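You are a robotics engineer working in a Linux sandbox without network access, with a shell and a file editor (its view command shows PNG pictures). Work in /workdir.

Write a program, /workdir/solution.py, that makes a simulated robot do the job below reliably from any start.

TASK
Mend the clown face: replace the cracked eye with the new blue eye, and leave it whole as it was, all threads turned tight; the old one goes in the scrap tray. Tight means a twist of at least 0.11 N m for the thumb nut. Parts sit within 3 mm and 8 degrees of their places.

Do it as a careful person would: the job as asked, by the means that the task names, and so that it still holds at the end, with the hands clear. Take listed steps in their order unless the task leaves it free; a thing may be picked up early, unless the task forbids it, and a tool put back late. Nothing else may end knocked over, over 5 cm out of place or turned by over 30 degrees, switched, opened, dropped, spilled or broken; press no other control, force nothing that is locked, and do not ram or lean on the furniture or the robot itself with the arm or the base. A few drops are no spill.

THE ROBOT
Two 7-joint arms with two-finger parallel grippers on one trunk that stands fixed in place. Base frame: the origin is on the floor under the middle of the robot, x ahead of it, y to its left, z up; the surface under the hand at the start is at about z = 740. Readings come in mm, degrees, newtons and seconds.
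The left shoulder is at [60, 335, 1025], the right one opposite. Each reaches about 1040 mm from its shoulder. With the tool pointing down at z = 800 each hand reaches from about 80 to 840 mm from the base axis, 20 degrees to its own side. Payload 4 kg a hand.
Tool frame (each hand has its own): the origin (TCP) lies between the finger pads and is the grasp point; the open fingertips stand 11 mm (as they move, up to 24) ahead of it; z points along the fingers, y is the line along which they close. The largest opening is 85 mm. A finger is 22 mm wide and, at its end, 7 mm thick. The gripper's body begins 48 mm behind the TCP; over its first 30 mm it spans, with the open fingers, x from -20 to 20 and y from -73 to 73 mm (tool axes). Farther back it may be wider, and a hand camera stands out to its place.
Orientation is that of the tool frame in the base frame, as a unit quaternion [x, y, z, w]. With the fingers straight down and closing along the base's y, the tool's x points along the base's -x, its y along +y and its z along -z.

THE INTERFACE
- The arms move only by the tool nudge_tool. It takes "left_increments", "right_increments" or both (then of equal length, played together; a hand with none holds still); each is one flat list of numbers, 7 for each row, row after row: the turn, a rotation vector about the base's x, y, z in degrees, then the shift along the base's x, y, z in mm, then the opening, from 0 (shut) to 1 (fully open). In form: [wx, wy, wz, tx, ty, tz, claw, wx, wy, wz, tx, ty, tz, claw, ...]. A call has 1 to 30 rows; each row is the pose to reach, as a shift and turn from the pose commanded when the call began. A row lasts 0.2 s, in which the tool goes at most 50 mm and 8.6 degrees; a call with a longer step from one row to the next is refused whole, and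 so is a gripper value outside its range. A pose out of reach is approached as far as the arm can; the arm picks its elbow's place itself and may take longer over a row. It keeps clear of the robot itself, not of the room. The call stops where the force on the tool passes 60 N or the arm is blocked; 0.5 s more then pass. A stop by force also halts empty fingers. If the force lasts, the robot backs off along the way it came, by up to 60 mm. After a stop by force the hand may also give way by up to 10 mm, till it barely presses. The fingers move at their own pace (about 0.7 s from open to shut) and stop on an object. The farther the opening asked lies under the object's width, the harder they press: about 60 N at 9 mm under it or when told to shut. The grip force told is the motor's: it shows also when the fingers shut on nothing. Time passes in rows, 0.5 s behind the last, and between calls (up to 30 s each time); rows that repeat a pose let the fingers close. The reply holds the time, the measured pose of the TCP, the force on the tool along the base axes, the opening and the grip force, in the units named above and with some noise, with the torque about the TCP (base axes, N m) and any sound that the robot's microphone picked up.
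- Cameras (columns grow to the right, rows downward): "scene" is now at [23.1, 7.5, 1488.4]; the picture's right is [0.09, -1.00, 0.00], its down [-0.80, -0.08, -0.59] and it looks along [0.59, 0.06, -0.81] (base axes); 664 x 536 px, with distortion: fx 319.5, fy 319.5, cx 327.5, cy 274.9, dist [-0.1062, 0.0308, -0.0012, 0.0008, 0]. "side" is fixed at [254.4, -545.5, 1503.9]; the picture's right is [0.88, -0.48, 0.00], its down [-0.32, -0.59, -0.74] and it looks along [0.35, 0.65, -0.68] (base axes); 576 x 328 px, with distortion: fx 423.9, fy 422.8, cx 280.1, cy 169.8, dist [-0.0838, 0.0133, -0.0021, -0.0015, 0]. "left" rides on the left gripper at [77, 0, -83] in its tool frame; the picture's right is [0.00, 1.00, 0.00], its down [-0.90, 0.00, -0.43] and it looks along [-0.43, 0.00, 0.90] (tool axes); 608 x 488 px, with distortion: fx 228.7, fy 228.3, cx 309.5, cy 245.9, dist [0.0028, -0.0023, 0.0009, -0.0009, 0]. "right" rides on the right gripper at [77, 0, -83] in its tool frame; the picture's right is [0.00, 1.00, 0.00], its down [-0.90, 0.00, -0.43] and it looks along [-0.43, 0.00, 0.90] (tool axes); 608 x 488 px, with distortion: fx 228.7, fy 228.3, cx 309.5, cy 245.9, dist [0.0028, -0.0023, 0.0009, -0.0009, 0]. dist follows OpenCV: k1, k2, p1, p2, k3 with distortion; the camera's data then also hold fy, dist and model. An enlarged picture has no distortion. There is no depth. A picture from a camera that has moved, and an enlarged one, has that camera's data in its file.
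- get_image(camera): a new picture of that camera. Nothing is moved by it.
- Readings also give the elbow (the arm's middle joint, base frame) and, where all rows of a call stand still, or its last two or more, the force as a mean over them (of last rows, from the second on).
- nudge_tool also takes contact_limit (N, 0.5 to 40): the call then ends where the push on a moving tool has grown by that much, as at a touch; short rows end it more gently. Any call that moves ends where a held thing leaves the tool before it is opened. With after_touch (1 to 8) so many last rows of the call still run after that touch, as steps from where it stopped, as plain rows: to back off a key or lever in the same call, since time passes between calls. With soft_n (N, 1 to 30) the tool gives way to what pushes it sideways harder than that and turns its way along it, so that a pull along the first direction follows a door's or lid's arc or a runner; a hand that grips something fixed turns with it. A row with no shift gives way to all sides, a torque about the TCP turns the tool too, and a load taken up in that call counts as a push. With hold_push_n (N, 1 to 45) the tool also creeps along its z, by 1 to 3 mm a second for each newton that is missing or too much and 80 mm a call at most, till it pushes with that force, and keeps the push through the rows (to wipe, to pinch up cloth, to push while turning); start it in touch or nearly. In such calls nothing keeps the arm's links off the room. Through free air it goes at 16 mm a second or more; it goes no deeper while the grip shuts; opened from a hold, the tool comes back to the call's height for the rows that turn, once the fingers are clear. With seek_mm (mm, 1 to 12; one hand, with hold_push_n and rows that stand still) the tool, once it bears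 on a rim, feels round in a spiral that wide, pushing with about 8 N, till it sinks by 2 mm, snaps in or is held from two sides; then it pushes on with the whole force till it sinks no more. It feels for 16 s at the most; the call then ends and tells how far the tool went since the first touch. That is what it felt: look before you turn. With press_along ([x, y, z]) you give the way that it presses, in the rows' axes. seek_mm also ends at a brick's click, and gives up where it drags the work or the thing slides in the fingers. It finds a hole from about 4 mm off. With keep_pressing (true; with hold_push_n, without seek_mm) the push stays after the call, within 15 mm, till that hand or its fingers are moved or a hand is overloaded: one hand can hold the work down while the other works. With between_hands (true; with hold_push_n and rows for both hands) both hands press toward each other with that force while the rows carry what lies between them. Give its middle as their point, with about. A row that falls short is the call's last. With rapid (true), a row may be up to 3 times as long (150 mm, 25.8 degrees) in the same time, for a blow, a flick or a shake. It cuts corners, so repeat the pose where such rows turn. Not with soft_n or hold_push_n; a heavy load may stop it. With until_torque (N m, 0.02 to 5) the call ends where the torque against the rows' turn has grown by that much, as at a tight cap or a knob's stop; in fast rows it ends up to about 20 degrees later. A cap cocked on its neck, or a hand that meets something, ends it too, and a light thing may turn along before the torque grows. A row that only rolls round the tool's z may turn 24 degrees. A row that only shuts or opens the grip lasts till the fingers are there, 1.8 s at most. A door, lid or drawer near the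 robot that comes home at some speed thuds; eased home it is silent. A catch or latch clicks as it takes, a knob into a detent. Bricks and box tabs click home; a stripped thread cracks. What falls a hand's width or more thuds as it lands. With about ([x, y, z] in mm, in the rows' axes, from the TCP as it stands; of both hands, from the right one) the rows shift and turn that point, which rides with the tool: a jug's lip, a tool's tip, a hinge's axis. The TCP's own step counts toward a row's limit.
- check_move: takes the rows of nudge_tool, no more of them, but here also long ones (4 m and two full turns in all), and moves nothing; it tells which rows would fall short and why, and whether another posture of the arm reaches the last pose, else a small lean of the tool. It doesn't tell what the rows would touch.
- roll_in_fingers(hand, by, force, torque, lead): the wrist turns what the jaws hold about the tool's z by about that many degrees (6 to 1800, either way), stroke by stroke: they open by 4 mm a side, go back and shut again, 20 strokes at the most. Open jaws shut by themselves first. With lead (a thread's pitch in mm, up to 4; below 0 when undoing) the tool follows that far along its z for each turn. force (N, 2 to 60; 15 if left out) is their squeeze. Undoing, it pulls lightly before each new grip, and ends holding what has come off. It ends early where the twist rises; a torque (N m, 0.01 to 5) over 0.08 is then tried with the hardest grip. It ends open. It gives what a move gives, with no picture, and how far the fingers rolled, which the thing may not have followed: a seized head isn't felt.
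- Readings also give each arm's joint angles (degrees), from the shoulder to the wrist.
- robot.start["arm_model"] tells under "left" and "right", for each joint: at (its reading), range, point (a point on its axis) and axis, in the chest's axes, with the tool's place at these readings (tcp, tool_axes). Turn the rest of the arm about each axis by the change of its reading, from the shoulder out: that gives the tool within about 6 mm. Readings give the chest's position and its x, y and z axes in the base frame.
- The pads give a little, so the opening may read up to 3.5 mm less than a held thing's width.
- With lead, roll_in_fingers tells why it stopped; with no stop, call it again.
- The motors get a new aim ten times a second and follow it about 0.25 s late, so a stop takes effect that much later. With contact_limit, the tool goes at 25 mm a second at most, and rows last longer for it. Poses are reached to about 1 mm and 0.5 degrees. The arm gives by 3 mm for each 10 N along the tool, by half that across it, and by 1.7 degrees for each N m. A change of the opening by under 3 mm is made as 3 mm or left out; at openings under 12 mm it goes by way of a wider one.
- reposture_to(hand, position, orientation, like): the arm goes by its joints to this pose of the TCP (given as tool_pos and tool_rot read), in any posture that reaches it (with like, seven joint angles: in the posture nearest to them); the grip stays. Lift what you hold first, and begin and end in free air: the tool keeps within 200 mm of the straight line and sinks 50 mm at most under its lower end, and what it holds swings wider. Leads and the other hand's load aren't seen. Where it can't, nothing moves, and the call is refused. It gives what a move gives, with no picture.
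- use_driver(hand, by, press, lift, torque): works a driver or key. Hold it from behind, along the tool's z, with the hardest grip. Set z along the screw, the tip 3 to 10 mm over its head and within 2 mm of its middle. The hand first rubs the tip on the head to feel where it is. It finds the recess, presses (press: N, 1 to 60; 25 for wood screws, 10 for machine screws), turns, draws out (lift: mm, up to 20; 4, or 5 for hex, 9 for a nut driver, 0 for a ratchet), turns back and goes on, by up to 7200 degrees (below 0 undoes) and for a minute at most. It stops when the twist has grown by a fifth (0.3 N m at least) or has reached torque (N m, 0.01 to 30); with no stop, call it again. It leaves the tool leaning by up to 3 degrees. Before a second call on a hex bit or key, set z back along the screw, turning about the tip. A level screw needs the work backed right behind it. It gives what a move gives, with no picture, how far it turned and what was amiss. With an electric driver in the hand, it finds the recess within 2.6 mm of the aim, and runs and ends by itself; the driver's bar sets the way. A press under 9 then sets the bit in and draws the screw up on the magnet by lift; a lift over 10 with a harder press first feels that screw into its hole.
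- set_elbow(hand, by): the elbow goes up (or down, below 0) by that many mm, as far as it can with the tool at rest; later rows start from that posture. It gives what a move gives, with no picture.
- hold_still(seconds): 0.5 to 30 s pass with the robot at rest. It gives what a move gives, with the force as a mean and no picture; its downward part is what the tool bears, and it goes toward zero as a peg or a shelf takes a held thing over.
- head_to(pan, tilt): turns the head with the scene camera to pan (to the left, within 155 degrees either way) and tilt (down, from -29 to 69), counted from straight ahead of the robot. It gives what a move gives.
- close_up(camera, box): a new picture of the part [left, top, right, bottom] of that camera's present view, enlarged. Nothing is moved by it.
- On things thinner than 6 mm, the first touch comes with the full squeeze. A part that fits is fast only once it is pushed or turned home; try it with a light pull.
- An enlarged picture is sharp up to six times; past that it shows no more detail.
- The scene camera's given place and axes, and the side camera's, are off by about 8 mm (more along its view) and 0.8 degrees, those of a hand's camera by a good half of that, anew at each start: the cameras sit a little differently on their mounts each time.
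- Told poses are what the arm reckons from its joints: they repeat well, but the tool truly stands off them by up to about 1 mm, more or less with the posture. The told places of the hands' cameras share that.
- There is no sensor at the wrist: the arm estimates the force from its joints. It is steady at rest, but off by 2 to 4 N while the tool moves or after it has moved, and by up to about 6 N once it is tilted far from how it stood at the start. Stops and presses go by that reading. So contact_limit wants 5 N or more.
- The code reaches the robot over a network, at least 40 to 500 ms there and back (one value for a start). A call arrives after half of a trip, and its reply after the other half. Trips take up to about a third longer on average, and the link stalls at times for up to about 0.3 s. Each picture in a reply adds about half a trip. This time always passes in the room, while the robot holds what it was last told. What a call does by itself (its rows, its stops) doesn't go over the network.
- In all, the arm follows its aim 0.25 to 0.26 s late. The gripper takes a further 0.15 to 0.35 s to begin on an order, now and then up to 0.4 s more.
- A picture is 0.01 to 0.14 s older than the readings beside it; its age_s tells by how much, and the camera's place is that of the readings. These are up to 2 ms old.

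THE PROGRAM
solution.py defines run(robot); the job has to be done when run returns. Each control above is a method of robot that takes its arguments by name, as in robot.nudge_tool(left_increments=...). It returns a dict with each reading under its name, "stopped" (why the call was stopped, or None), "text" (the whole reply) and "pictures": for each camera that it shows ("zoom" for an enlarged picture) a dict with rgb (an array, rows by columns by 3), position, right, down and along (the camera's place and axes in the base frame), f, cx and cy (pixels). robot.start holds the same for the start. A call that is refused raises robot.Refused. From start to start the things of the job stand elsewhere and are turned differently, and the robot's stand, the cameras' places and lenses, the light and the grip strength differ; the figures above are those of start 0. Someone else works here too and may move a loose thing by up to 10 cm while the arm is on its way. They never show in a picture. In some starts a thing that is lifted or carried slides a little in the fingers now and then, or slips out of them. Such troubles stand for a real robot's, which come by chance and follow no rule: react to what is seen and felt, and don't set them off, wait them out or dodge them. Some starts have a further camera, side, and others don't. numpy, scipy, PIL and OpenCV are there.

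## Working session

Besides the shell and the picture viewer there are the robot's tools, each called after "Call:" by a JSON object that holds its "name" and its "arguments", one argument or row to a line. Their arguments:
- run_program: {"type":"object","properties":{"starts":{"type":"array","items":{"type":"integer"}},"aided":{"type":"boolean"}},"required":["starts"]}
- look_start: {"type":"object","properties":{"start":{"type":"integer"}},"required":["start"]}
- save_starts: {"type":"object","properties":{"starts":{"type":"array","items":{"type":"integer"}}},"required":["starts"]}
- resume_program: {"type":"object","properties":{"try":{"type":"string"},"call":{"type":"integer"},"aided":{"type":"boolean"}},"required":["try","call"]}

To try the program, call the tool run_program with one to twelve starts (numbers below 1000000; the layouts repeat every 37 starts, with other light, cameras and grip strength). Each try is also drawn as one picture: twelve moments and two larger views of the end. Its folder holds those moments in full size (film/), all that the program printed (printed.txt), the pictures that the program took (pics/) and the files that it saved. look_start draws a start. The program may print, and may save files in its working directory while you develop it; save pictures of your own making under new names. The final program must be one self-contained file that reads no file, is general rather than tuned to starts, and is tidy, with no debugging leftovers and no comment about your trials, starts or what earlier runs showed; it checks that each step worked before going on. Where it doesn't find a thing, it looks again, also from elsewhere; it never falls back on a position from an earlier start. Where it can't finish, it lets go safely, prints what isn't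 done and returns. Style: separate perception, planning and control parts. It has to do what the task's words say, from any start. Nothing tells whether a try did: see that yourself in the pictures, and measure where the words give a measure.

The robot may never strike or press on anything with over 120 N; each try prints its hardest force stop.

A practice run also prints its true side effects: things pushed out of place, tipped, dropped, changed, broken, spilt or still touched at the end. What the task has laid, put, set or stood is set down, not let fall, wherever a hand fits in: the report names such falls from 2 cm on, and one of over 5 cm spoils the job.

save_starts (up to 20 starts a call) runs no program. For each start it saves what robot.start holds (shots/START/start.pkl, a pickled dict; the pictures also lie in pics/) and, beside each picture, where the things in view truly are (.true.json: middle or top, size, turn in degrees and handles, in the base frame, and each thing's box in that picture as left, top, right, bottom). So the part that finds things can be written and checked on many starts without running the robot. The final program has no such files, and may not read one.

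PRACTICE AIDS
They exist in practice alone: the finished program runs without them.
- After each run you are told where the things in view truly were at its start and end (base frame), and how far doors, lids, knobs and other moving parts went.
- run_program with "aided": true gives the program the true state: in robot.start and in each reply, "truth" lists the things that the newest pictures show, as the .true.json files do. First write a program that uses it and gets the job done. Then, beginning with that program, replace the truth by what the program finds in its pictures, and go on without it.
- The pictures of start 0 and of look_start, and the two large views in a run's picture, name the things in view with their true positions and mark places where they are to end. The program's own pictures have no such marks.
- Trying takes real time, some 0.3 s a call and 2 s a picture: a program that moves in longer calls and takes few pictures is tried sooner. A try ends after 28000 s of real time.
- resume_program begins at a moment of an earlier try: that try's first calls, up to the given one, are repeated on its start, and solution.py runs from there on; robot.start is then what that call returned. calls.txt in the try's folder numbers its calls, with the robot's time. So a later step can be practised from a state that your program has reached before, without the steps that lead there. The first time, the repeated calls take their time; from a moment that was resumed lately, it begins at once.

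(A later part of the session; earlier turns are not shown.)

```bash
cd /workdir && cat src/e_plan.py
```

```text
# ======================================================================================
# Planning: the workplace, the arm's reach, grasps and routes
# ======================================================================================

CHART_SIZE = 900
HOVER = 50.0
FINGER_PLAY = 9.0
CARRY_HEIGHT = 40.0


class Bench:
    """What is known of the workplace: the table, the head, and where each part lies.

    The charts have a cell for each square millimetre of the table round the head.
    """

    def __init__(self, head):
        self.head = head
        self.table = head[2, 3] - HEAD_ABOVE_TABLE
        self.places = {PLATE: head}
        self.corner = head[:2, 3] - CHART_SIZE / 2
        self.free = np.ones((CHART_SIZE, CHART_SIZE), bool)
        self.clutter = np.zeros((CHART_SIZE, CHART_SIZE), np.float32)

    def solids_of(self, parts):
        return [carry(self.places[part], solid) for part in parts for solid in part.solids]

    def head_solids(self):
        return [carry(self.head, solid) for solid in HEAD_SOLIDS]

    def solids(self, without=None):
        return self.head_solids() + self.solids_of(part for part in self.places
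                                                   if part is not without)

    def lookalikes(self, part):
        """The solids of the known things that could be taken for a part."""
        solids = self.solids_of(other for other in self.places if other is not part
                                and (other is PLATE or other.material == part.material))
        return solids + self.head_solids() if part is BOWL else solids

    def cells(self, points):
        cells = np.clip(np.round(points[..., :2] - self.corner), 0, CHART_SIZE - 1).astype(int)
        return cells[..., 0], cells[..., 1]

    def chart(self, views):
        """Marks the table as free where it shows wood or a known thing, and the rest as clutter.

        Clutter is taken to rise steeply from its edge, as a leaning leaflet does.
        """
        grid = np.dstack([*np.indices(self.free.shape), np.zeros(self.free.shape)])
        grid += [*self.corner, self.table]
        free, seen = np.zeros_like(self.free), np.zeros_like(self.free)
        for view in views:
            known = cv2.dilate(view.cover(self.solids()).view(np.uint8), disc(5)) > 0
            plain = ((view.material('wood') > 0.5) | known) & ~view.cover(view.blinds)
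            pixels = view.project(grid)[0]
            free |= view.holds(pixels) & (sample(plain.view(np.uint8), pixels) > 0)
            seen |= view.holds(pixels)
        free = cv2.morphologyEx(free.view(np.uint8), cv2.MORPH_OPEN, disc(3))
        regions = ndimage.label(cv2.morphologyEx(free, cv2.MORPH_CLOSE, disc(3)))[0]
        self.free = regions == 1 + np.argmax(np.bincount(regions.ravel(), minlength=2)[1:])
        depth = ndimage.distance_transform_edt(~self.free)
        self.clutter = (np.minimum(2 * depth, 270) * seen).astype(np.float32)


class Relief:
    """A height map of all that the hand has to keep clear of."""

    def __init__(self, bench, without=None):
        self.bench = bench
        heights = bench.clutter + np.float32(bench.table)
        for solid in bench.solids(without):
            layer = np.zeros_like(heights)
            hull = cv2.convexHull(np.column_stack(bench.cells(solid)[::-1]).astype(np.int32))
            np.maximum(heights, cv2.fillConvexPoly(layer, hull, solid[:, 2].max()), out=heights)
        self.heights = {margin: cv2.dilate(heights, disc(margin)) for margin in (1, 3, 5, 10)}

    def gap(self, points, margin):
        """How high some points stand over whatever is within a margin of them."""
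        return np.min(points[:, 2] - self.heights[margin][self.bench.cells(points)])

    def crowding(self, tool, width):
        """What it costs to come down to a pose with the fingers open round a thing that wide."""
        hand = hand_points(round(width + FINGER_PLAY))
        for margin, cost in ((5, 0.0), (3, 0.3), (1, 0.9)):
            if all(self.gap(carry(backed(tool, back), hand), margin) > 0 for back in (0, 20, HOVER)):
                return cost
        return np.inf

    def open_spots(self, span, radius, count=4):
        """Spots near the head and in easy reach with room for a thing, and what each costs."""
        bench = self.bench
        room = ndimage.distance_transform_edt(bench.free & (self.heights[1] < bench.table + 8))
        spots = np.dstack(np.indices(room.shape))[::10, ::10].reshape(-1, 2) + bench.corner
        spare = room[bench.cells(spots)] - radius
        away, stretch = (np.linalg.norm(spots - point[:2], axis=1)
                         for point in (bench.head[:, 3], span.shoulder))
        costs = np.where((spare > 12) & (away < 280) & (stretch < span.LENGTH - 30),
                         away / 200 - np.minimum(spare, 45) / 20, np.inf)
        while count and np.isfinite(costs.min()):
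            best, count = np.argmin(costs), count - 1
            yield spots[best], costs[best]
            costs[np.linalg.norm(spots - spots[best], axis=1) < 60] = np.inf


class Span:
    """Which poses of the tool an arm can take, and how it gets from one to another."""

    LENGTH = 725.0
    WRIST_TO_TCP = 309.5
    YAWS = (-42.0, 270.0)

    def __init__(self, reading, side):
        self.sign = 1 if side == 'left' else -1
        chest = pose(reading['chest position'], np.transpose(reading['chest axes']))
        self.shoulder = carry(chest, (60, 335 * self.sign, 0))

    def angles(self, tools):
        """Yaw, lean and roll. The yaw counts the way round that the wrist's range allows."""
        yaw = np.degrees(np.arctan2(-tools[..., 0, 1], tools[..., 1, 1]))
        return (self.sign * ((self.sign * yaw + 66) % 360 - 66),
                np.degrees(np.arctan2(-tools[..., 2, 0], -tools[..., 2, 2])),
                np.degrees(np.arcsin(np.clip(tools[..., 2, 1], -1, 1))))

    def effort(self, tools, headroom=0.0):
        """How awkward poses are; infinite unless the arm can take them and also rise from them."""
        yaw, lean, roll = self.angles(tools)
        pointing, offset = tools[..., :3, 2], tools[..., :3, 3] - self.shoulder
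        wrist = offset - self.WRIST_TO_TCP * pointing + UP * np.asarray(headroom)[..., None]
        outward = np.sum(unit(offset[..., :2]) * pointing[..., :2], axis=-1)
        possible = ((np.linalg.norm(wrist, axis=-1) < self.LENGTH) & (outward > -0.42)
                    & (self.YAWS[0] < self.sign * yaw) & (self.sign * yaw < self.YAWS[1])
                    & (np.abs(lean) < 72) & (np.abs(roll) < 30))
        effort = np.abs(yaw) / 90 + np.abs(lean) / 20 + (lean / 50) ** 2 + np.abs(roll) / 8
        return np.where(possible, effort, np.inf)

    def pulled_in(self, tool):
        """A pose, drawn toward the shoulder as far as need be for the arm to reach it."""
        wrist = carry(tool, (0, 0, -self.WRIST_TO_TCP)) - self.shoulder
        radius = np.sqrt(max((self.LENGTH + 3) ** 2 - wrist[2] ** 2, 0))
        return shifted(tool, min(radius - np.linalg.norm(wrist[:2]), 0) * unit(wrist * [1, 1, 0]))

    def between(self, first, last, step, turn_step=7.0):
        """Poses from one to another, in steps no longer than those given."""
        begin, end = (np.array([*tool[:3, 3], *self.angles(tool)]) for tool in (first, last))
        count = max(1, np.linalg.norm(end[:3] - begin[:3]) / step,
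                    np.linalg.norm(end[3:] - begin[3:]) / turn_step)
        return [self.pulled_in(tool_pose(row[:3], *row[3:]))
                for row in np.linspace(begin, end, 1 + int(np.ceil(count)))[1:]]


def plan_route(relief, span, start, goal, points):
    """Way points from over one pose to over another, for the hand and its load; None if blocked.

    The way is straight, and rises only as far as it must, so that what slips has little to fall.
    """
    def rise_needed(tool):
        placed = carry(tool, points)
        return max(0.0, 7 - relief.gap(placed, 10),
                   relief.bench.table + CARRY_HEIGHT - placed[:, 2].min())

    way = [start, *span.between(start, goal, 20.0)]
    levels = np.array([tool[2, 3] for tool in way])
    slopes = 20.0 * np.abs(np.subtract.outer(*[np.arange(len(way))] * 2))
    while levels.max() < relief.bench.table + 380:
        route = [span.pulled_in(raised(tool, level)) for tool, level in zip(way, levels)]
        rises = np.ceil([rise_needed(tool) for tool in route])
        if not rises.any():
            return route
        levels = np.max(levels + rises - slopes, axis=1)
    return None


def plan_viewpoint(relief, span, points, target, distance, yaw=0.0, lean=0.0):
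    """The pose nearest to the one asked for in which the fingers point at a target from free air."""
    options = [(abs(spin) / 90 + tip / 20 + more / 50,
                backed(tool_pose(target, yaw + spin, lean + tip), distance + more))
               for spin in (0, -20, 20, -40, 40) for tip in range(0, 46, 3)
               for more in (0, 25, 50, 90)]
    for _, tool in sorted(options, key=lambda option: option[0]):
        if (np.isfinite(span.effort(tool, max(0, relief.bench.table + 130 - tool[2, 3])))
                and relief.gap(carry(tool, points), 10) > 10):
            return tool
    return None


@lru_cache(None)
def grasps_of(part):
    """Poses of the tool on a part, in the part's frame, and what each costs.

    A leaning tool is lifted a little, and may be drawn aside, to clear what the part rests on.
    """
    fingers, grasps, costs = np.vstack(finger_solids(part.width)), [], []
    for lean in (0, *np.outer((2, 4, 6, 9, 12, 16, *range(20, 116, 5)), (1, -1)).ravel()):
        tool = backed(tool_pose((0, 0, 0), 0, lean), PINCH_AHEAD)
        lift = max(0.0, part.floor - part.pinch[2] - carry(tool, fingers)[:, 2].min())
        for aside in (0, 4) if part.is_round and abs(lean) > 20 else (0,):
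            grasp = shifted(tool, (-aside * np.sign(lean), 0, lift if lift < 5.5 else 0))
            if lift < 5.5 or part.is_round:
                grasps += [upright(part.pinch, spin) @ grasp for spin in part.spins]
                costs += [aside / 2] * len(part.spins)
    return (np.vstack([stance @ grasps for stance in part.standing]),
            np.tile(costs, len(part.standing)))


def work_effort(bench, span, tools):
    """The effort of poses at which to grip or let go; infinite where the hand meets the table."""
    heights = tools[..., 2, 3] - bench.table
    lowest = np.min(tools[..., 2, :3] @ HAND_HULL.T, axis=-1) + heights
    return np.where(lowest > 0, span.effort(tools, np.maximum(HOVER, 135 - heights)), np.inf)


def righting_effort(relief, span, part, place):
    """What it would take to pick up a lying part by its top, so that it can then be stood up."""
    middle, heading = carry(place, part.pinch) + UP * 5, bearing(place[:, 2])
    tools = [backed(tool_pose(middle, heading + yaw, lean), PINCH_AHEAD)
             for yaw, lean in ((180, 45), (0, -45))]
    return min(work_effort(relief.bench, span, tool) + relief.crowding(tool, part.width)
               for tool in tools)


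Plan = namedtuple('Plan', 'cost grasp goal')


def squaring(part, grasp):
    """The spin after which a round part, laid on its side, has the fingers level and from above."""
    ahead = np.cross(grasp[:3, 1], UP)
    return spun(-bearing(ahead if ahead @ grasp[:3, 2] > 0 else -ahead) if part.is_round else 0)


def plan_put(relief, span, part, grasps, costs, goals):
    """Pairs of a grasp and a goal for a part that the hand can serve, the easiest first."""
    if not len(goals) or not len(grasps):
        return []
    places, prices = (np.array(column) for column in zip(*goals))
    places = places @ np.array([squaring(part, grasp) for grasp in grasps])[:, None]
    totals = costs[:, None] + prices + work_effort(relief.bench, span, places @ grasps[:, None])
    plans = []
    for index in np.argsort(totals, axis=None)[:6000]:
        way, goal = divmod(index, len(prices))
        if len(plans) == 150 or np.isinf(totals[way, goal]):
            break
        cost = totals[way, goal] + relief.crowding(places[way, goal] @ grasps[way], part.width)
        if np.isfinite(cost):
            plans.append(Plan(cost, grasps[way], places[way, goal]))
    return sorted(plans, key=lambda plan: plan.cost)


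def plan_carry(relief, span, part, goals):
    """The same for a part that has still to be picked up from where it lies."""
    grasps, costs = grasps_of(part)
    tools = relief.bench.places[part] @ grasps
    costs = costs + work_effort(relief.bench, span, tools)
    for index in np.flatnonzero(np.isfinite(costs)):
        costs[index] += relief.crowding(tools[index], part.width)
    possible = np.isfinite(costs)
    return plan_put(relief, span, part, grasps[possible], costs[possible], goals)


def pinches(part, place):
    """Poses of the tool, from above, in which its pads would close squarely on a piece of a part.

    Each comes with a cost and the breadth of that piece.
    """
    for yaw, lean, roll in product(range(0, 360, 15), (0, 12, -12), (0, 12, -12)):
        frame = tool_pose(carry(place, part.centre), yaw, lean, roll)
        x, y, z = carry(inverse(frame) @ place, part.points).T
        for aside, depth in product(np.arange(x.min() + 4, x.max() - 3, 4), (7, 11, 15)):
            middle = np.abs(x - aside) < 5
            tip = z[middle].min() + depth
            gripped, near = y[middle & (z < tip - 2)], y[(np.abs(x - aside) < 13) & (z < tip + 2)]
            breadth = np.ptp(near)
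            if 8 < breadth < WIDE_OPEN - FINGER_PLAY:
                tool = frame @ pose((aside, near.min() + breadth / 2, tip - tip_reach(breadth)))
                wedge = breadth - np.ptp(gripped)
                yield wedge + (breadth + abs(aside)) / 8 - depth / 4, tool, breadth


def wall_pinches(place):
    """The same for the wall of the overturned plate, with the fingers slanting along its rim."""
    for angle, slant, yaw in product(np.radians(range(0, 360, 10)), (58, -58), (0, 180)):
        outward = np.array([np.cos(angle), np.sin(angle), 0])
        wall = upright(outward * [44, 39, 0] + UP * 6, bearing(outward / [44, 39, 1]) - 90)
        yield 0.0, backed(place @ wall @ pose(axes=turn((0, slant, 0))) @ spun(yaw), 16), 21.0


def plan_shedding(relief, span, part, grasp, width):
    """A plan to lay down a part that is held anyhow, as nearly at rest as the hand can get it."""
    bench, held = relief.bench, inverse(grasp)
    turns = np.array([tool_pose((0, 0, 0), *angles) for angles
                      in product(range(0, 360, 30), range(-70, 71, 10), range(-28, 29, 14))])
    tilts = np.degrees(np.arccos(np.clip(turns[:, 2] @ held[:, 2], -1, 1)))
    unrest = np.min([np.abs(tilts - tilt_of(rest)) for rest in attitudes(part)], axis=0)
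    lowest = np.min(turns[:, 2, :3] @ carry(held, part.points).T, axis=1)
    centres = turns[:, :2, :3] @ carry(held, part.centre)
    options = []
    for spot, cost in relief.open_spots(span, part.radius):
        tools = turns.copy()
        tools[:, :3, 3] = np.c_[spot - centres, bench.table + 2 - lowest]
        options += zip(cost + (unrest / 12) ** 2 + work_effort(bench, span, tools), tools)
    for cost, tool in sorted(options, key=lambda option: option[0]):
        if np.isfinite(cost) and np.isfinite(relief.crowding(tool, width)):
            return Plan(cost, grasp, tool @ held)
    return None


def plan_snatch(relief, span, part):
    """A rough grasp by which a part can be moved into the open, and its breadth; or None."""
    place = relief.bench.places[part]
    options = [(cost + work_effort(relief.bench, span, tool), tool, breadth) for cost, tool, breadth
               in (wall_pinches(place) if part is BOWL else pinches(part, place))]
    choices = []
    for cost, tool, breadth in sorted(options, key=lambda option: option[0]):
        if len(choices) == 20 or np.isinf(cost):
            break
        cost, grasp = cost + relief.crowding(tool, breadth), inverse(place) @ tool
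        shedding = np.isfinite(cost) and plan_shedding(relief, span, part, grasp, breadth)
        if shedding:
            choices.append((cost + shedding.cost, grasp, breadth))
    return min(choices, key=lambda choice: choice[0])[1:] if choices else None


# Destinations. Each offers goals, as poses with a cost, and tells whether a part has arrived.


class Seat:
    """A part's own place in the head."""

    tolerance = 2.3

    def __init__(self, place):
        self.place = place

    def goals(self, relief, span, part):
        spins = range(0, 360, 10) if part.is_round else [0]
        return [(self.place @ spun(spin), 0.0) for spin in spins]

    def depth(self, part):
        return part.depth

    def has(self, bench, part):
        place = bench.places[part]
        distance, angle = difference(place, self.place)
        return distance < 2.2 and (tilt_of(place) if part.is_round else angle) < 5


class Parking:
    """Any open spot on the table; a part is stood upright there if the hand can do so."""

    tolerance = 6.0

    def goals(self, relief, span, part):
        bench, goals = relief.bench, []
        for spot, cost in relief.open_spots(span, part.radius):
            for heading in range(0, 360, 10):
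                place = upright((*spot, bench.table), bearing(bench.head[:, 0]) + heading)
                askew = 0 if part.is_round else abs(wrapped(heading)) / 60
                goals.append((place @ pose(-part.centre * [1, 1, 0]), cost + askew))
                if part.is_round and heading % 30 == 0:
                    lying = place @ part.lying
                    later = min(righting_effort(relief, span, part, lying), 12)
                    goals.append((lying, cost + 12 + later))
                    goals += [(place @ stance, cost + 40) for stance in part.standing[1:]]
        return goals

    def depth(self, part):
        return 0.0

    def has(self, bench, part):
        top = carry(bench.places[part], part.points)[:, 2].max()
        return top < bench.head[2, 3] + 5 and not Scrap().has(bench, part)


class Scrap:
    """The floor of the scrap tray."""

    tolerance = 6.0

    def goals(self, relief, span, part):
        floor = relief.bench.places[TRAY] @ TRAY_FLOOR
        return [(floor @ pose(-carry(attitude, part.centre) * [1, 1, 0]) @ attitude, 0.0)
                for rest in (np.eye(4), part.lying)
                for attitude in (spun(spin) @ rest for spin in range(0, 360, 10))]

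    def depth(self, part):
        return 20.0

    def has(self, bench, part):
        if TRAY not in bench.places:
            return False
        middle = carry(inverse(bench.places[TRAY]) @ bench.places[part], part.centre)
        return bool(np.all(np.abs(middle) < (34, 26, 26)))
```

```bash
cd /workdir && cat src/f_arm.py
```

```text
# ======================================================================================
# Control: the arm and its camera
# ======================================================================================

SHUT = 0.0
EMPTY = 2.0


class Setback(Exception):
    """Something did not go as planned; the step may be tried again."""


class Lost(Setback):
    """A part has been searched for in vain, so that further tries are of no use."""


class Arm:
    """One arm. Its rows count from the pose last commanded, so that pose is kept as `aim`."""

    def __init__(self, robot, side):
        self.robot, self.side, self.reply = robot, side, robot.start
        self.span = Span(self.reply, side)
        self.aim, self.grip = self.tool, min(self.opening, WIDE_OPEN)

    def reading(self, name):
        return self.reply[f'{self.side}_{name}']

    @property
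    def tool(self):
        axes = Rotation.from_quat(self.reading('tool_rot')).as_matrix()
        return pose(self.reading('tool_pos'), axes)

    @property
    def opening(self):
        return self.reading('opening')

    def increments(self, rows):
        flat = [(*turn_vector(tool @ inverse(self.aim)), *(tool - self.aim)[:3, 3], grip / WIDE_OPEN)
                for tool, grip in rows]
        return {f'{self.side}_increments': np.ravel(flat).tolist()}

    def can_follow(self, tools):
        """Asks the robot whether the arm can go through some poses one after the other."""
        path = [tool for first, last in zip([self.aim, *tools], tools)
                for tool in self.span.between(first, last, 300.0, 60.0)]
        rows = self.increments([(tool, self.grip) for tool in path[:30]])
        try:
            return 'fall short' not in self.robot.check_move(**rows)['text']
        except self.robot.Refused:
            return True

    def play(self, rows, **options):
        """Runs rows of (pose, opening), and tells whether they were stopped on the way."""
        try:
            self.reply = self.robot.nudge_tool(**self.increments(rows), **options)
        except self.robot.Refused as refusal:
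            raise Setback(f'a move was refused ({refusal})') from refusal
        (last, self.grip), text = rows[-1], self.reply['text']
        way = (last - self.aim)[:3, 3]
        if 'now the measured one' in text or 'out of reach' in text:
            self.aim = self.tool
        elif self.reply['stopped'] and way @ way > 1:
            self.aim = shifted(self.aim, way * (way @ (self.tool - self.aim)[:3, 3]) / (way @ way))
        else:
            self.aim = last
        if 'left the tool' in text:
            raise Setback('the part slipped out of the fingers')
        return bool(self.reply['stopped'])

    def move(self, target, grip=None, step=30.0, rest=0, way=None, **options):
        """Goes to a pose, straight or by a given way, and tells whether it was stopped."""
        tools = (way or self.span.between(self.aim, target, step)) + [target] * rest
        rows = [(tool, self.grip if grip is None else grip) for tool in tools]
        size = 30 if difference(self.aim, target)[1] < 150 else 20
        return any(self.play(rows[at:at + size], **options) for at in range(0, len(rows), size))

    def glide(self, target, grip=None, rest=1, way=None):
        """A move through free air, which also keeps the aim true to where the tool is."""
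        for path in (way, None):
            if self.move(target, grip, rest=rest, way=path):
                raise Setback('the arm was stopped in free air')
            distance, angle = difference(self.tool, target)
            if distance < 2.5 and angle < 2:
                spin = turn(0.2 * turn_vector(self.tool @ inverse(target)))
                self.aim = shifted(pose(target[:3, 3], spin @ target[:3, :3]),
                                   0.2 * (self.tool - target)[:3, 3])
                return
            self.aim = self.tool
        raise Setback('the arm does not reach that far')

    def set_grip(self, grip):
        self.play([(self.aim, grip)] * 2)

    def feel_toward(self, target, force, step):
        """Goes toward a pose until something holds the tool up; tells how far short it ends.

        The force reading wavers in a move, so a stop only counts if a second try gets no farther.
        """
        way, short = unit((target - self.aim)[:3, 3]), np.inf
        while True:
            stopped = self.move(target, step=step, contact_limit=force)
            before, short = short, float(way @ (target - self.tool)[:3, 3])
            if not stopped or short > before - 1.0:
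                return short


class Sight:
    """Enlarged pictures, which have no distortion, from an arm's camera or else from the head's."""

    def __init__(self, robot, arm=None):
        self.robot, self.arm, self.camera = robot, arm, Camera()
        self.name = arm.side if arm else 'scene'
        picture = robot.get_image(camera=self.name)['pictures'][self.name]
        self.camera.wood = wood_colour(picture['rgb'])
        self.size = np.array(picture['rgb'].shape[1::-1])
        self.focal, self.centre = picture['f'], np.array([picture['cx'], picture['cy']])
        self.offsets = []

    def snap(self, middle, share):
        """A view of a share of the picture's width and height round a pixel."""
        half = self.size * np.clip(share, 0.12, 1) / 2
        middle = np.clip(middle, half, self.size - half)
        box = [int(round(edge)) for edge in (*(middle - half), *(middle + half))]
        picture = self.robot.close_up(camera=self.name, box=box)['pictures']['zoom']
        if not self.arm:
            return View(picture, self.camera)
        # A hand camera's told place is up to date, but stands off the arm's own readings.
        tool = told_pose(picture) @ inverse(CAMERA_IN_TOOL)
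        self.offsets.append((tool - self.arm.tool)[:3, 3])
        place = tool[:3, 3] - np.median(self.offsets, axis=0)
        return View(picture, self.camera, place, self.arm.opening)

    def wide(self):
        return self.snap(self.size / 2, 1.0)

    def zoom(self, point, radius):
        """A view from the hand of a ball round a point."""
        local = carry(inverse(self.arm.tool @ CAMERA_IN_TOOL @ self.camera.mount), point)
        scale = self.focal / max(local[2], 30.0)
        return self.snap(self.centre + scale * local[:2], 2 * scale * radius / self.size[1])


class Hand:
    """An arm with its camera on the bench: it looks, picks up and puts down."""

    def __init__(self, arm, sight, bench):
        self.arm, self.sight, self.bench, self.span = arm, sight, bench, arm.span
        self.hold = None
        self.last_seen, self.fallen = {}, set()

    # Getting about and looking.

    def points(self, grip):
        """The hand, with its fingers anywhere from now to that opening, and its load."""
        hold = self.hold
        more = carry(hold.place, hold.part.points) if hold else hand_points(round(grip))
        return np.vstack([hand_points(round(self.arm.opening)), more])

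    def travel(self, tool, grip=None):
        """Goes to a pose, clear of everything. Empty fingers take their new opening up in the air."""
        arm = self.arm
        grip = arm.grip if grip is None or self.hold else grip
        if np.linalg.norm((tool - arm.aim)[:2, 3]) > 4 or difference(arm.aim, tool)[1] > 5:
            route = plan_route(Relief(self.bench), self.span, arm.aim, tool, self.points(grip))
            if route is None:
                raise Setback('there is no clear way')
            if difference(arm.aim, route[0])[0] > 1:
                arm.glide(route[0], rest=0)
            arm.glide(route[-1], grip, rest=0, way=route[1:])
        arm.glide(tool, grip, rest=2)

    def go_and_face(self, target, distance, yaw=0.0, lean=0.0):
        """Points the open fingers at a target; the yaw counts toward the arm's own side."""
        tool = plan_viewpoint(Relief(self.bench), self.span, self.points(WIDE_OPEN), target, distance,
                              yaw * self.span.sign, lean)
        if tool is None:
            raise Setback('there is no room to look')
        self.travel(tool, WIDE_OPEN)

    def with_load(self, view):
        if self.hold:
            place = view.tool @ self.hold.place
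            view.blinds += [carry(place, solid) for solid in self.hold.part.solids]
        return view

    def view_of(self, part, place, border=10.0):
        return self.sight.zoom(carry(place, part.centre), part.radius + border)

    def forget(self, part):
        if part in self.bench.places:
            self.last_seen[part.name] = carry(self.bench.places.pop(part), part.centre)

    def confirm(self, part, reach=4.0):
        """Looks at a part where it should be and corrects its place; tells how far that was off."""
        bench = self.bench
        place = bench.places[part]
        view = self.with_load(self.view_of(part, place))
        found = refine(part, place, [view], bench.solids(part), reach)
        if found.score < part.sure:
            self.forget(part)
            raise Setback(f'the {part.name} is not where it should be')
        bench.places[part] = found.place
        return difference(found.place, place)[0]

    def examine(self, part, lead):
        """Looks closely from two sides at what may be a part, and notes its place if it is."""
        bench, views = self.bench, []
        for yaw in (0, 55):
            self.go_and_face(lead, 85 + part.radius, yaw)
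            views.append(self.with_load(self.sight.zoom(lead, part.radius + 40)))
        points = [point for point in middles(part, views, bench.table, bench.lookalikes(part))
                  if -8 < point[2] - bench.table < 125]
        for point in sorted(points, key=lambda point: np.linalg.norm(point - lead))[:2]:
            found = recognise(part, point, views, bench.table, bench.solids(part))
            if found.score > part.sure:
                bench.places[part] = found.place
                return True
        return False

    def leads(self, part, tried):
        """Patches on the table or the head that may be a part, in a wide view from here."""
        bench = self.bench
        view = self.with_load(self.sight.wide())
        return [patch.place for level, radius in ((bench.table, 440), (bench.head[2, 3], 55))
                for patch in patches(view, part, level, bench.lookalikes(part))
                if bench.clutter[bench.cells(patch.place)] < 2 * part.radius + 15
                and np.linalg.norm(patch.place[:2] - bench.head[:2, 3]) < radius
                and all(np.linalg.norm(patch.place - other) > 15 for other in tried)]

    def follow_leads(self, part, near, tried):
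        """Examines the few leads in view that are nearest to a point; tells if one was the part."""
        for _ in range(3):
            leads = self.leads(part, tried)
            if not leads:
                break
            tried.append(min(leads, key=lambda lead: np.linalg.norm((lead - near)[:2])))
            with suppress(Setback):
                if self.examine(part, tried[-1]):
                    return True
        return False

    def search(self, part):
        """Looks for a part: first round where it was last seen, then from all round the head.

        Gives the part, or the guise in which it was found.
        """
        head, looks = self.bench.head[:3, 3], [part, *GUISES.get(part, [])]
        near = self.last_seen.get(part.name, head)
        outlooks = [near, *(head + (x, y, 0) for x, y in ((0, 0), (-130, 0), (0, 140), (0, -140)))]
        for yaw in (0, 80, -25, 40):
            tried = {look: [] for look in looks}
            for target, look in product(outlooks, looks):
                with suppress(Setback):
                    self.go_and_face([*target[:2], self.bench.table], 200, yaw)
                    if self.follow_leads(look, near, tried[look]):
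                        return look
        raise Lost(f'the {part.name} is nowhere to be seen')

    # Picking up.

    def first_in_reach(self, plans, source=None):
        """The first plan that the robot, too, takes to be within the arm's reach."""
        for plan in plans[:1] + plans[1::12]:
            places = [plan.goal] if source is None else [source, plan.goal]
            if self.arm.can_follow([shifted(place @ plan.grasp, UP * height)
                                    for place in places for height in (HOVER, 0, HOVER)]):
                return plan
        return None

    def choose_grasp(self, part, destination):
        """A grasp for the way to a destination, or else for a stop on the table to change grip."""
        relief = Relief(self.bench, part)
        for stop in (destination, Parking()):
            plans = plan_carry(relief, self.span, part, stop.goals(relief, self.span, part))
            plan = self.first_in_reach(plans, self.bench.places[part])
            if plan:
                return plan.grasp, stop
        return None, None

    def fish_out(self, part):
        """Moves a part that offers no proper grip into the open, held whichever way it comes."""
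        snatch = plan_snatch(Relief(self.bench, part), self.span, part)
        try:
            if snatch is None:
                raise Setback(f'the hand cannot get at the {part.name}')
            self.take(part, *snatch)
            self.shed()
        finally:
            self.forget(part)

    def take(self, part, grasp, breadth=None):
        """Looks, comes down round a part, looks again, grips it and lifts it.

        With a breadth, the part may turn in the closing fingers, and any hold will do.
        """
        arm, bench = self.arm, self.bench
        least, most = (EMPTY, breadth + 2.5) if breadth else (part.width - 2.5, part.width + 2.5)
        self.travel(backed(bench.places[part] @ grasp, HOVER), (breadth or part.width) + FINGER_PLAY)
        if self.confirm(part) > 0.7:
            arm.glide(backed(bench.places[part] @ grasp, HOVER), rest=0)
        if arm.feel_toward(bench.places[part] @ grasp, 8, 8.0) > 2.5:
            self.forget(part)
            raise Setback(f'the fingers met something on their way to the {part.name}')
        if self.confirm(part, 3.0) > 2.5:
            raise Setback(f'the {part.name} has moved')
        arm.set_grip(SHUT)
        if not least < arm.opening < most:
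            self.forget(part)
            raise Setback(f'the fingers did not get hold of the {part.name}')
        place = bench.places[part]
        hold = take_hold(part, place, self.view_of(part, place), bench.solids(part))
        self.lift(hold)

    def lift(self, hold):
        """Draws a gripped part out of its seat, gently at first. Only the plate may need a pull."""
        arm, part = self.arm, hold.part
        start = arm.aim
        if not Parking().has(self.bench, part):
            arm.move(shifted(start, UP * 3), rest=2)
            clear = shifted(start, UP * (part.depth + 2))
            stuck = (arm.move(clear, step=4.0) if part is PLATE
                     else arm.feel_toward(clear, 10, 4.0) > 2.5)
            if stuck:
                arm.move(start, step=4.0)
                raise Setback(f'the {part.name} does not come off')
        self.hold = hold
        self.forget(part)

    # Putting down.

    def check_load(self):
        """Looks at the part in the fingers; tells whether it lies as it did before."""
        before, arm = self.hold, self.arm
        if abs(arm.opening - before.part.width) > 6:
            raise Setback(f'the {before.part.name} is no longer in the fingers')
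        after = check_hold(before, self.view_of(before.part, arm.tool @ before.place))
        self.hold = after or before
        return after is before

    def choose_goal(self, destination):
        part, relief = self.hold.part, Relief(self.bench)
        # Now that the part is held, the fingertips may as well brush what it is put on.
        grasp = backed(inverse(self.hold.place), 2.0)
        plans = plan_put(relief, self.span, part, grasp[None], np.zeros(1),
                         destination.goals(relief, self.span, part))
        plan = self.first_in_reach(plans)
        if plan is None:
            raise Setback(f'the {part.name} cannot be put down as it is held')
        return plan.goal

    def put(self, destination):
        """Carries the held part over a destination, lowers it until it bears and lets go."""
        arm, part = self.arm, self.hold.part
        goal = self.choose_goal(destination)
        clearance = UP * (destination.depth(part) + 10)
        self.travel(shifted(goal @ inverse(self.hold.place), clearance))
        if not self.check_load():
            goal = self.choose_goal(destination)
            self.travel(shifted(goal @ inverse(self.hold.place), clearance))
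        tool = goal @ inverse(self.hold.place)
        height = self.lower(tool)
        if isinstance(destination, Seat) and height > destination.tolerance:
            arm.play([(arm.aim, SHUT)] * 2, hold_push_n=6, seek_mm=3, press_along=[0, 0, -1])
            arm.aim = arm.tool
            height = self.lower(pose([*arm.aim[:2, 3], tool[2, 3]], arm.aim[:3, :3]))
        if not -6 < height < destination.tolerance:
            arm.move(shifted(arm.aim, clearance + UP * max(0, -height)), step=4.0)
            raise Setback(f'the {part.name} does not go down into its place')
        self.let_go(pose([*(arm.tool @ self.hold.place)[:2, 3], goal[2, 3]], goal[:3, :3]))
        self.confirm(part)

    def lower(self, tool):
        """Lowers the load until it bears; tells how far above the given pose the tool then is."""
        return self.arm.feel_toward(shifted(tool, -8 * UP), 5, 2.5) - 8

    def let_go(self, place):
        part, self.hold = self.hold.part, None
        self.bench.places[part] = place
        self.fallen.discard(part)
        self.arm.set_grip(min(self.arm.opening + FINGER_PLAY, WIDE_OPEN))
        self.arm.glide(backed(self.arm.aim, HOVER), rest=2)

    def shed(self):
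        """Lays the load down however it is held: on an open spot, or failing that right here."""
        arm, bench, hold = self.arm, self.bench, self.hold
        plan = plan_shedding(Relief(bench), self.span, hold.part, inverse(hold.place), arm.opening)
        if plan:
            with suppress(Setback):
                self.travel(shifted(plan.goal @ plan.grasp, UP * 15))
        if arm.opening <= EMPTY:
            raise Setback('the part slipped out of the fingers')
        self.lower(shifted(arm.aim, -UP * (arm.aim[2, 3] - bench.table - PINCH_AHEAD)))
        self.let_go(arm.tool @ hold.place)

    def recover(self):
        """After a setback: lays down what is still held, and leaves the fingers open and clear.

        A part that has caused trouble is forgotten, so that it is examined afresh.
        """
        arm, part = self.arm, self.hold and self.hold.part
        for lay_down in (lambda: self.put(Parking()), self.shed):
            if self.hold and arm.opening > EMPTY:
                with suppress(Setback):
                    lay_down()
        if self.hold and arm.opening <= EMPTY:
            self.last_seen[part.name], self.hold = carry(arm.tool, (0, 0, PINCH_AHEAD)), None
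            self.fallen.add(part)
        self.forget(part)
        with suppress(Setback):
            if not self.hold:
                arm.set_grip(max(arm.grip, 27))
            arm.glide(raised(arm.aim, self.bench.table + 130))
```

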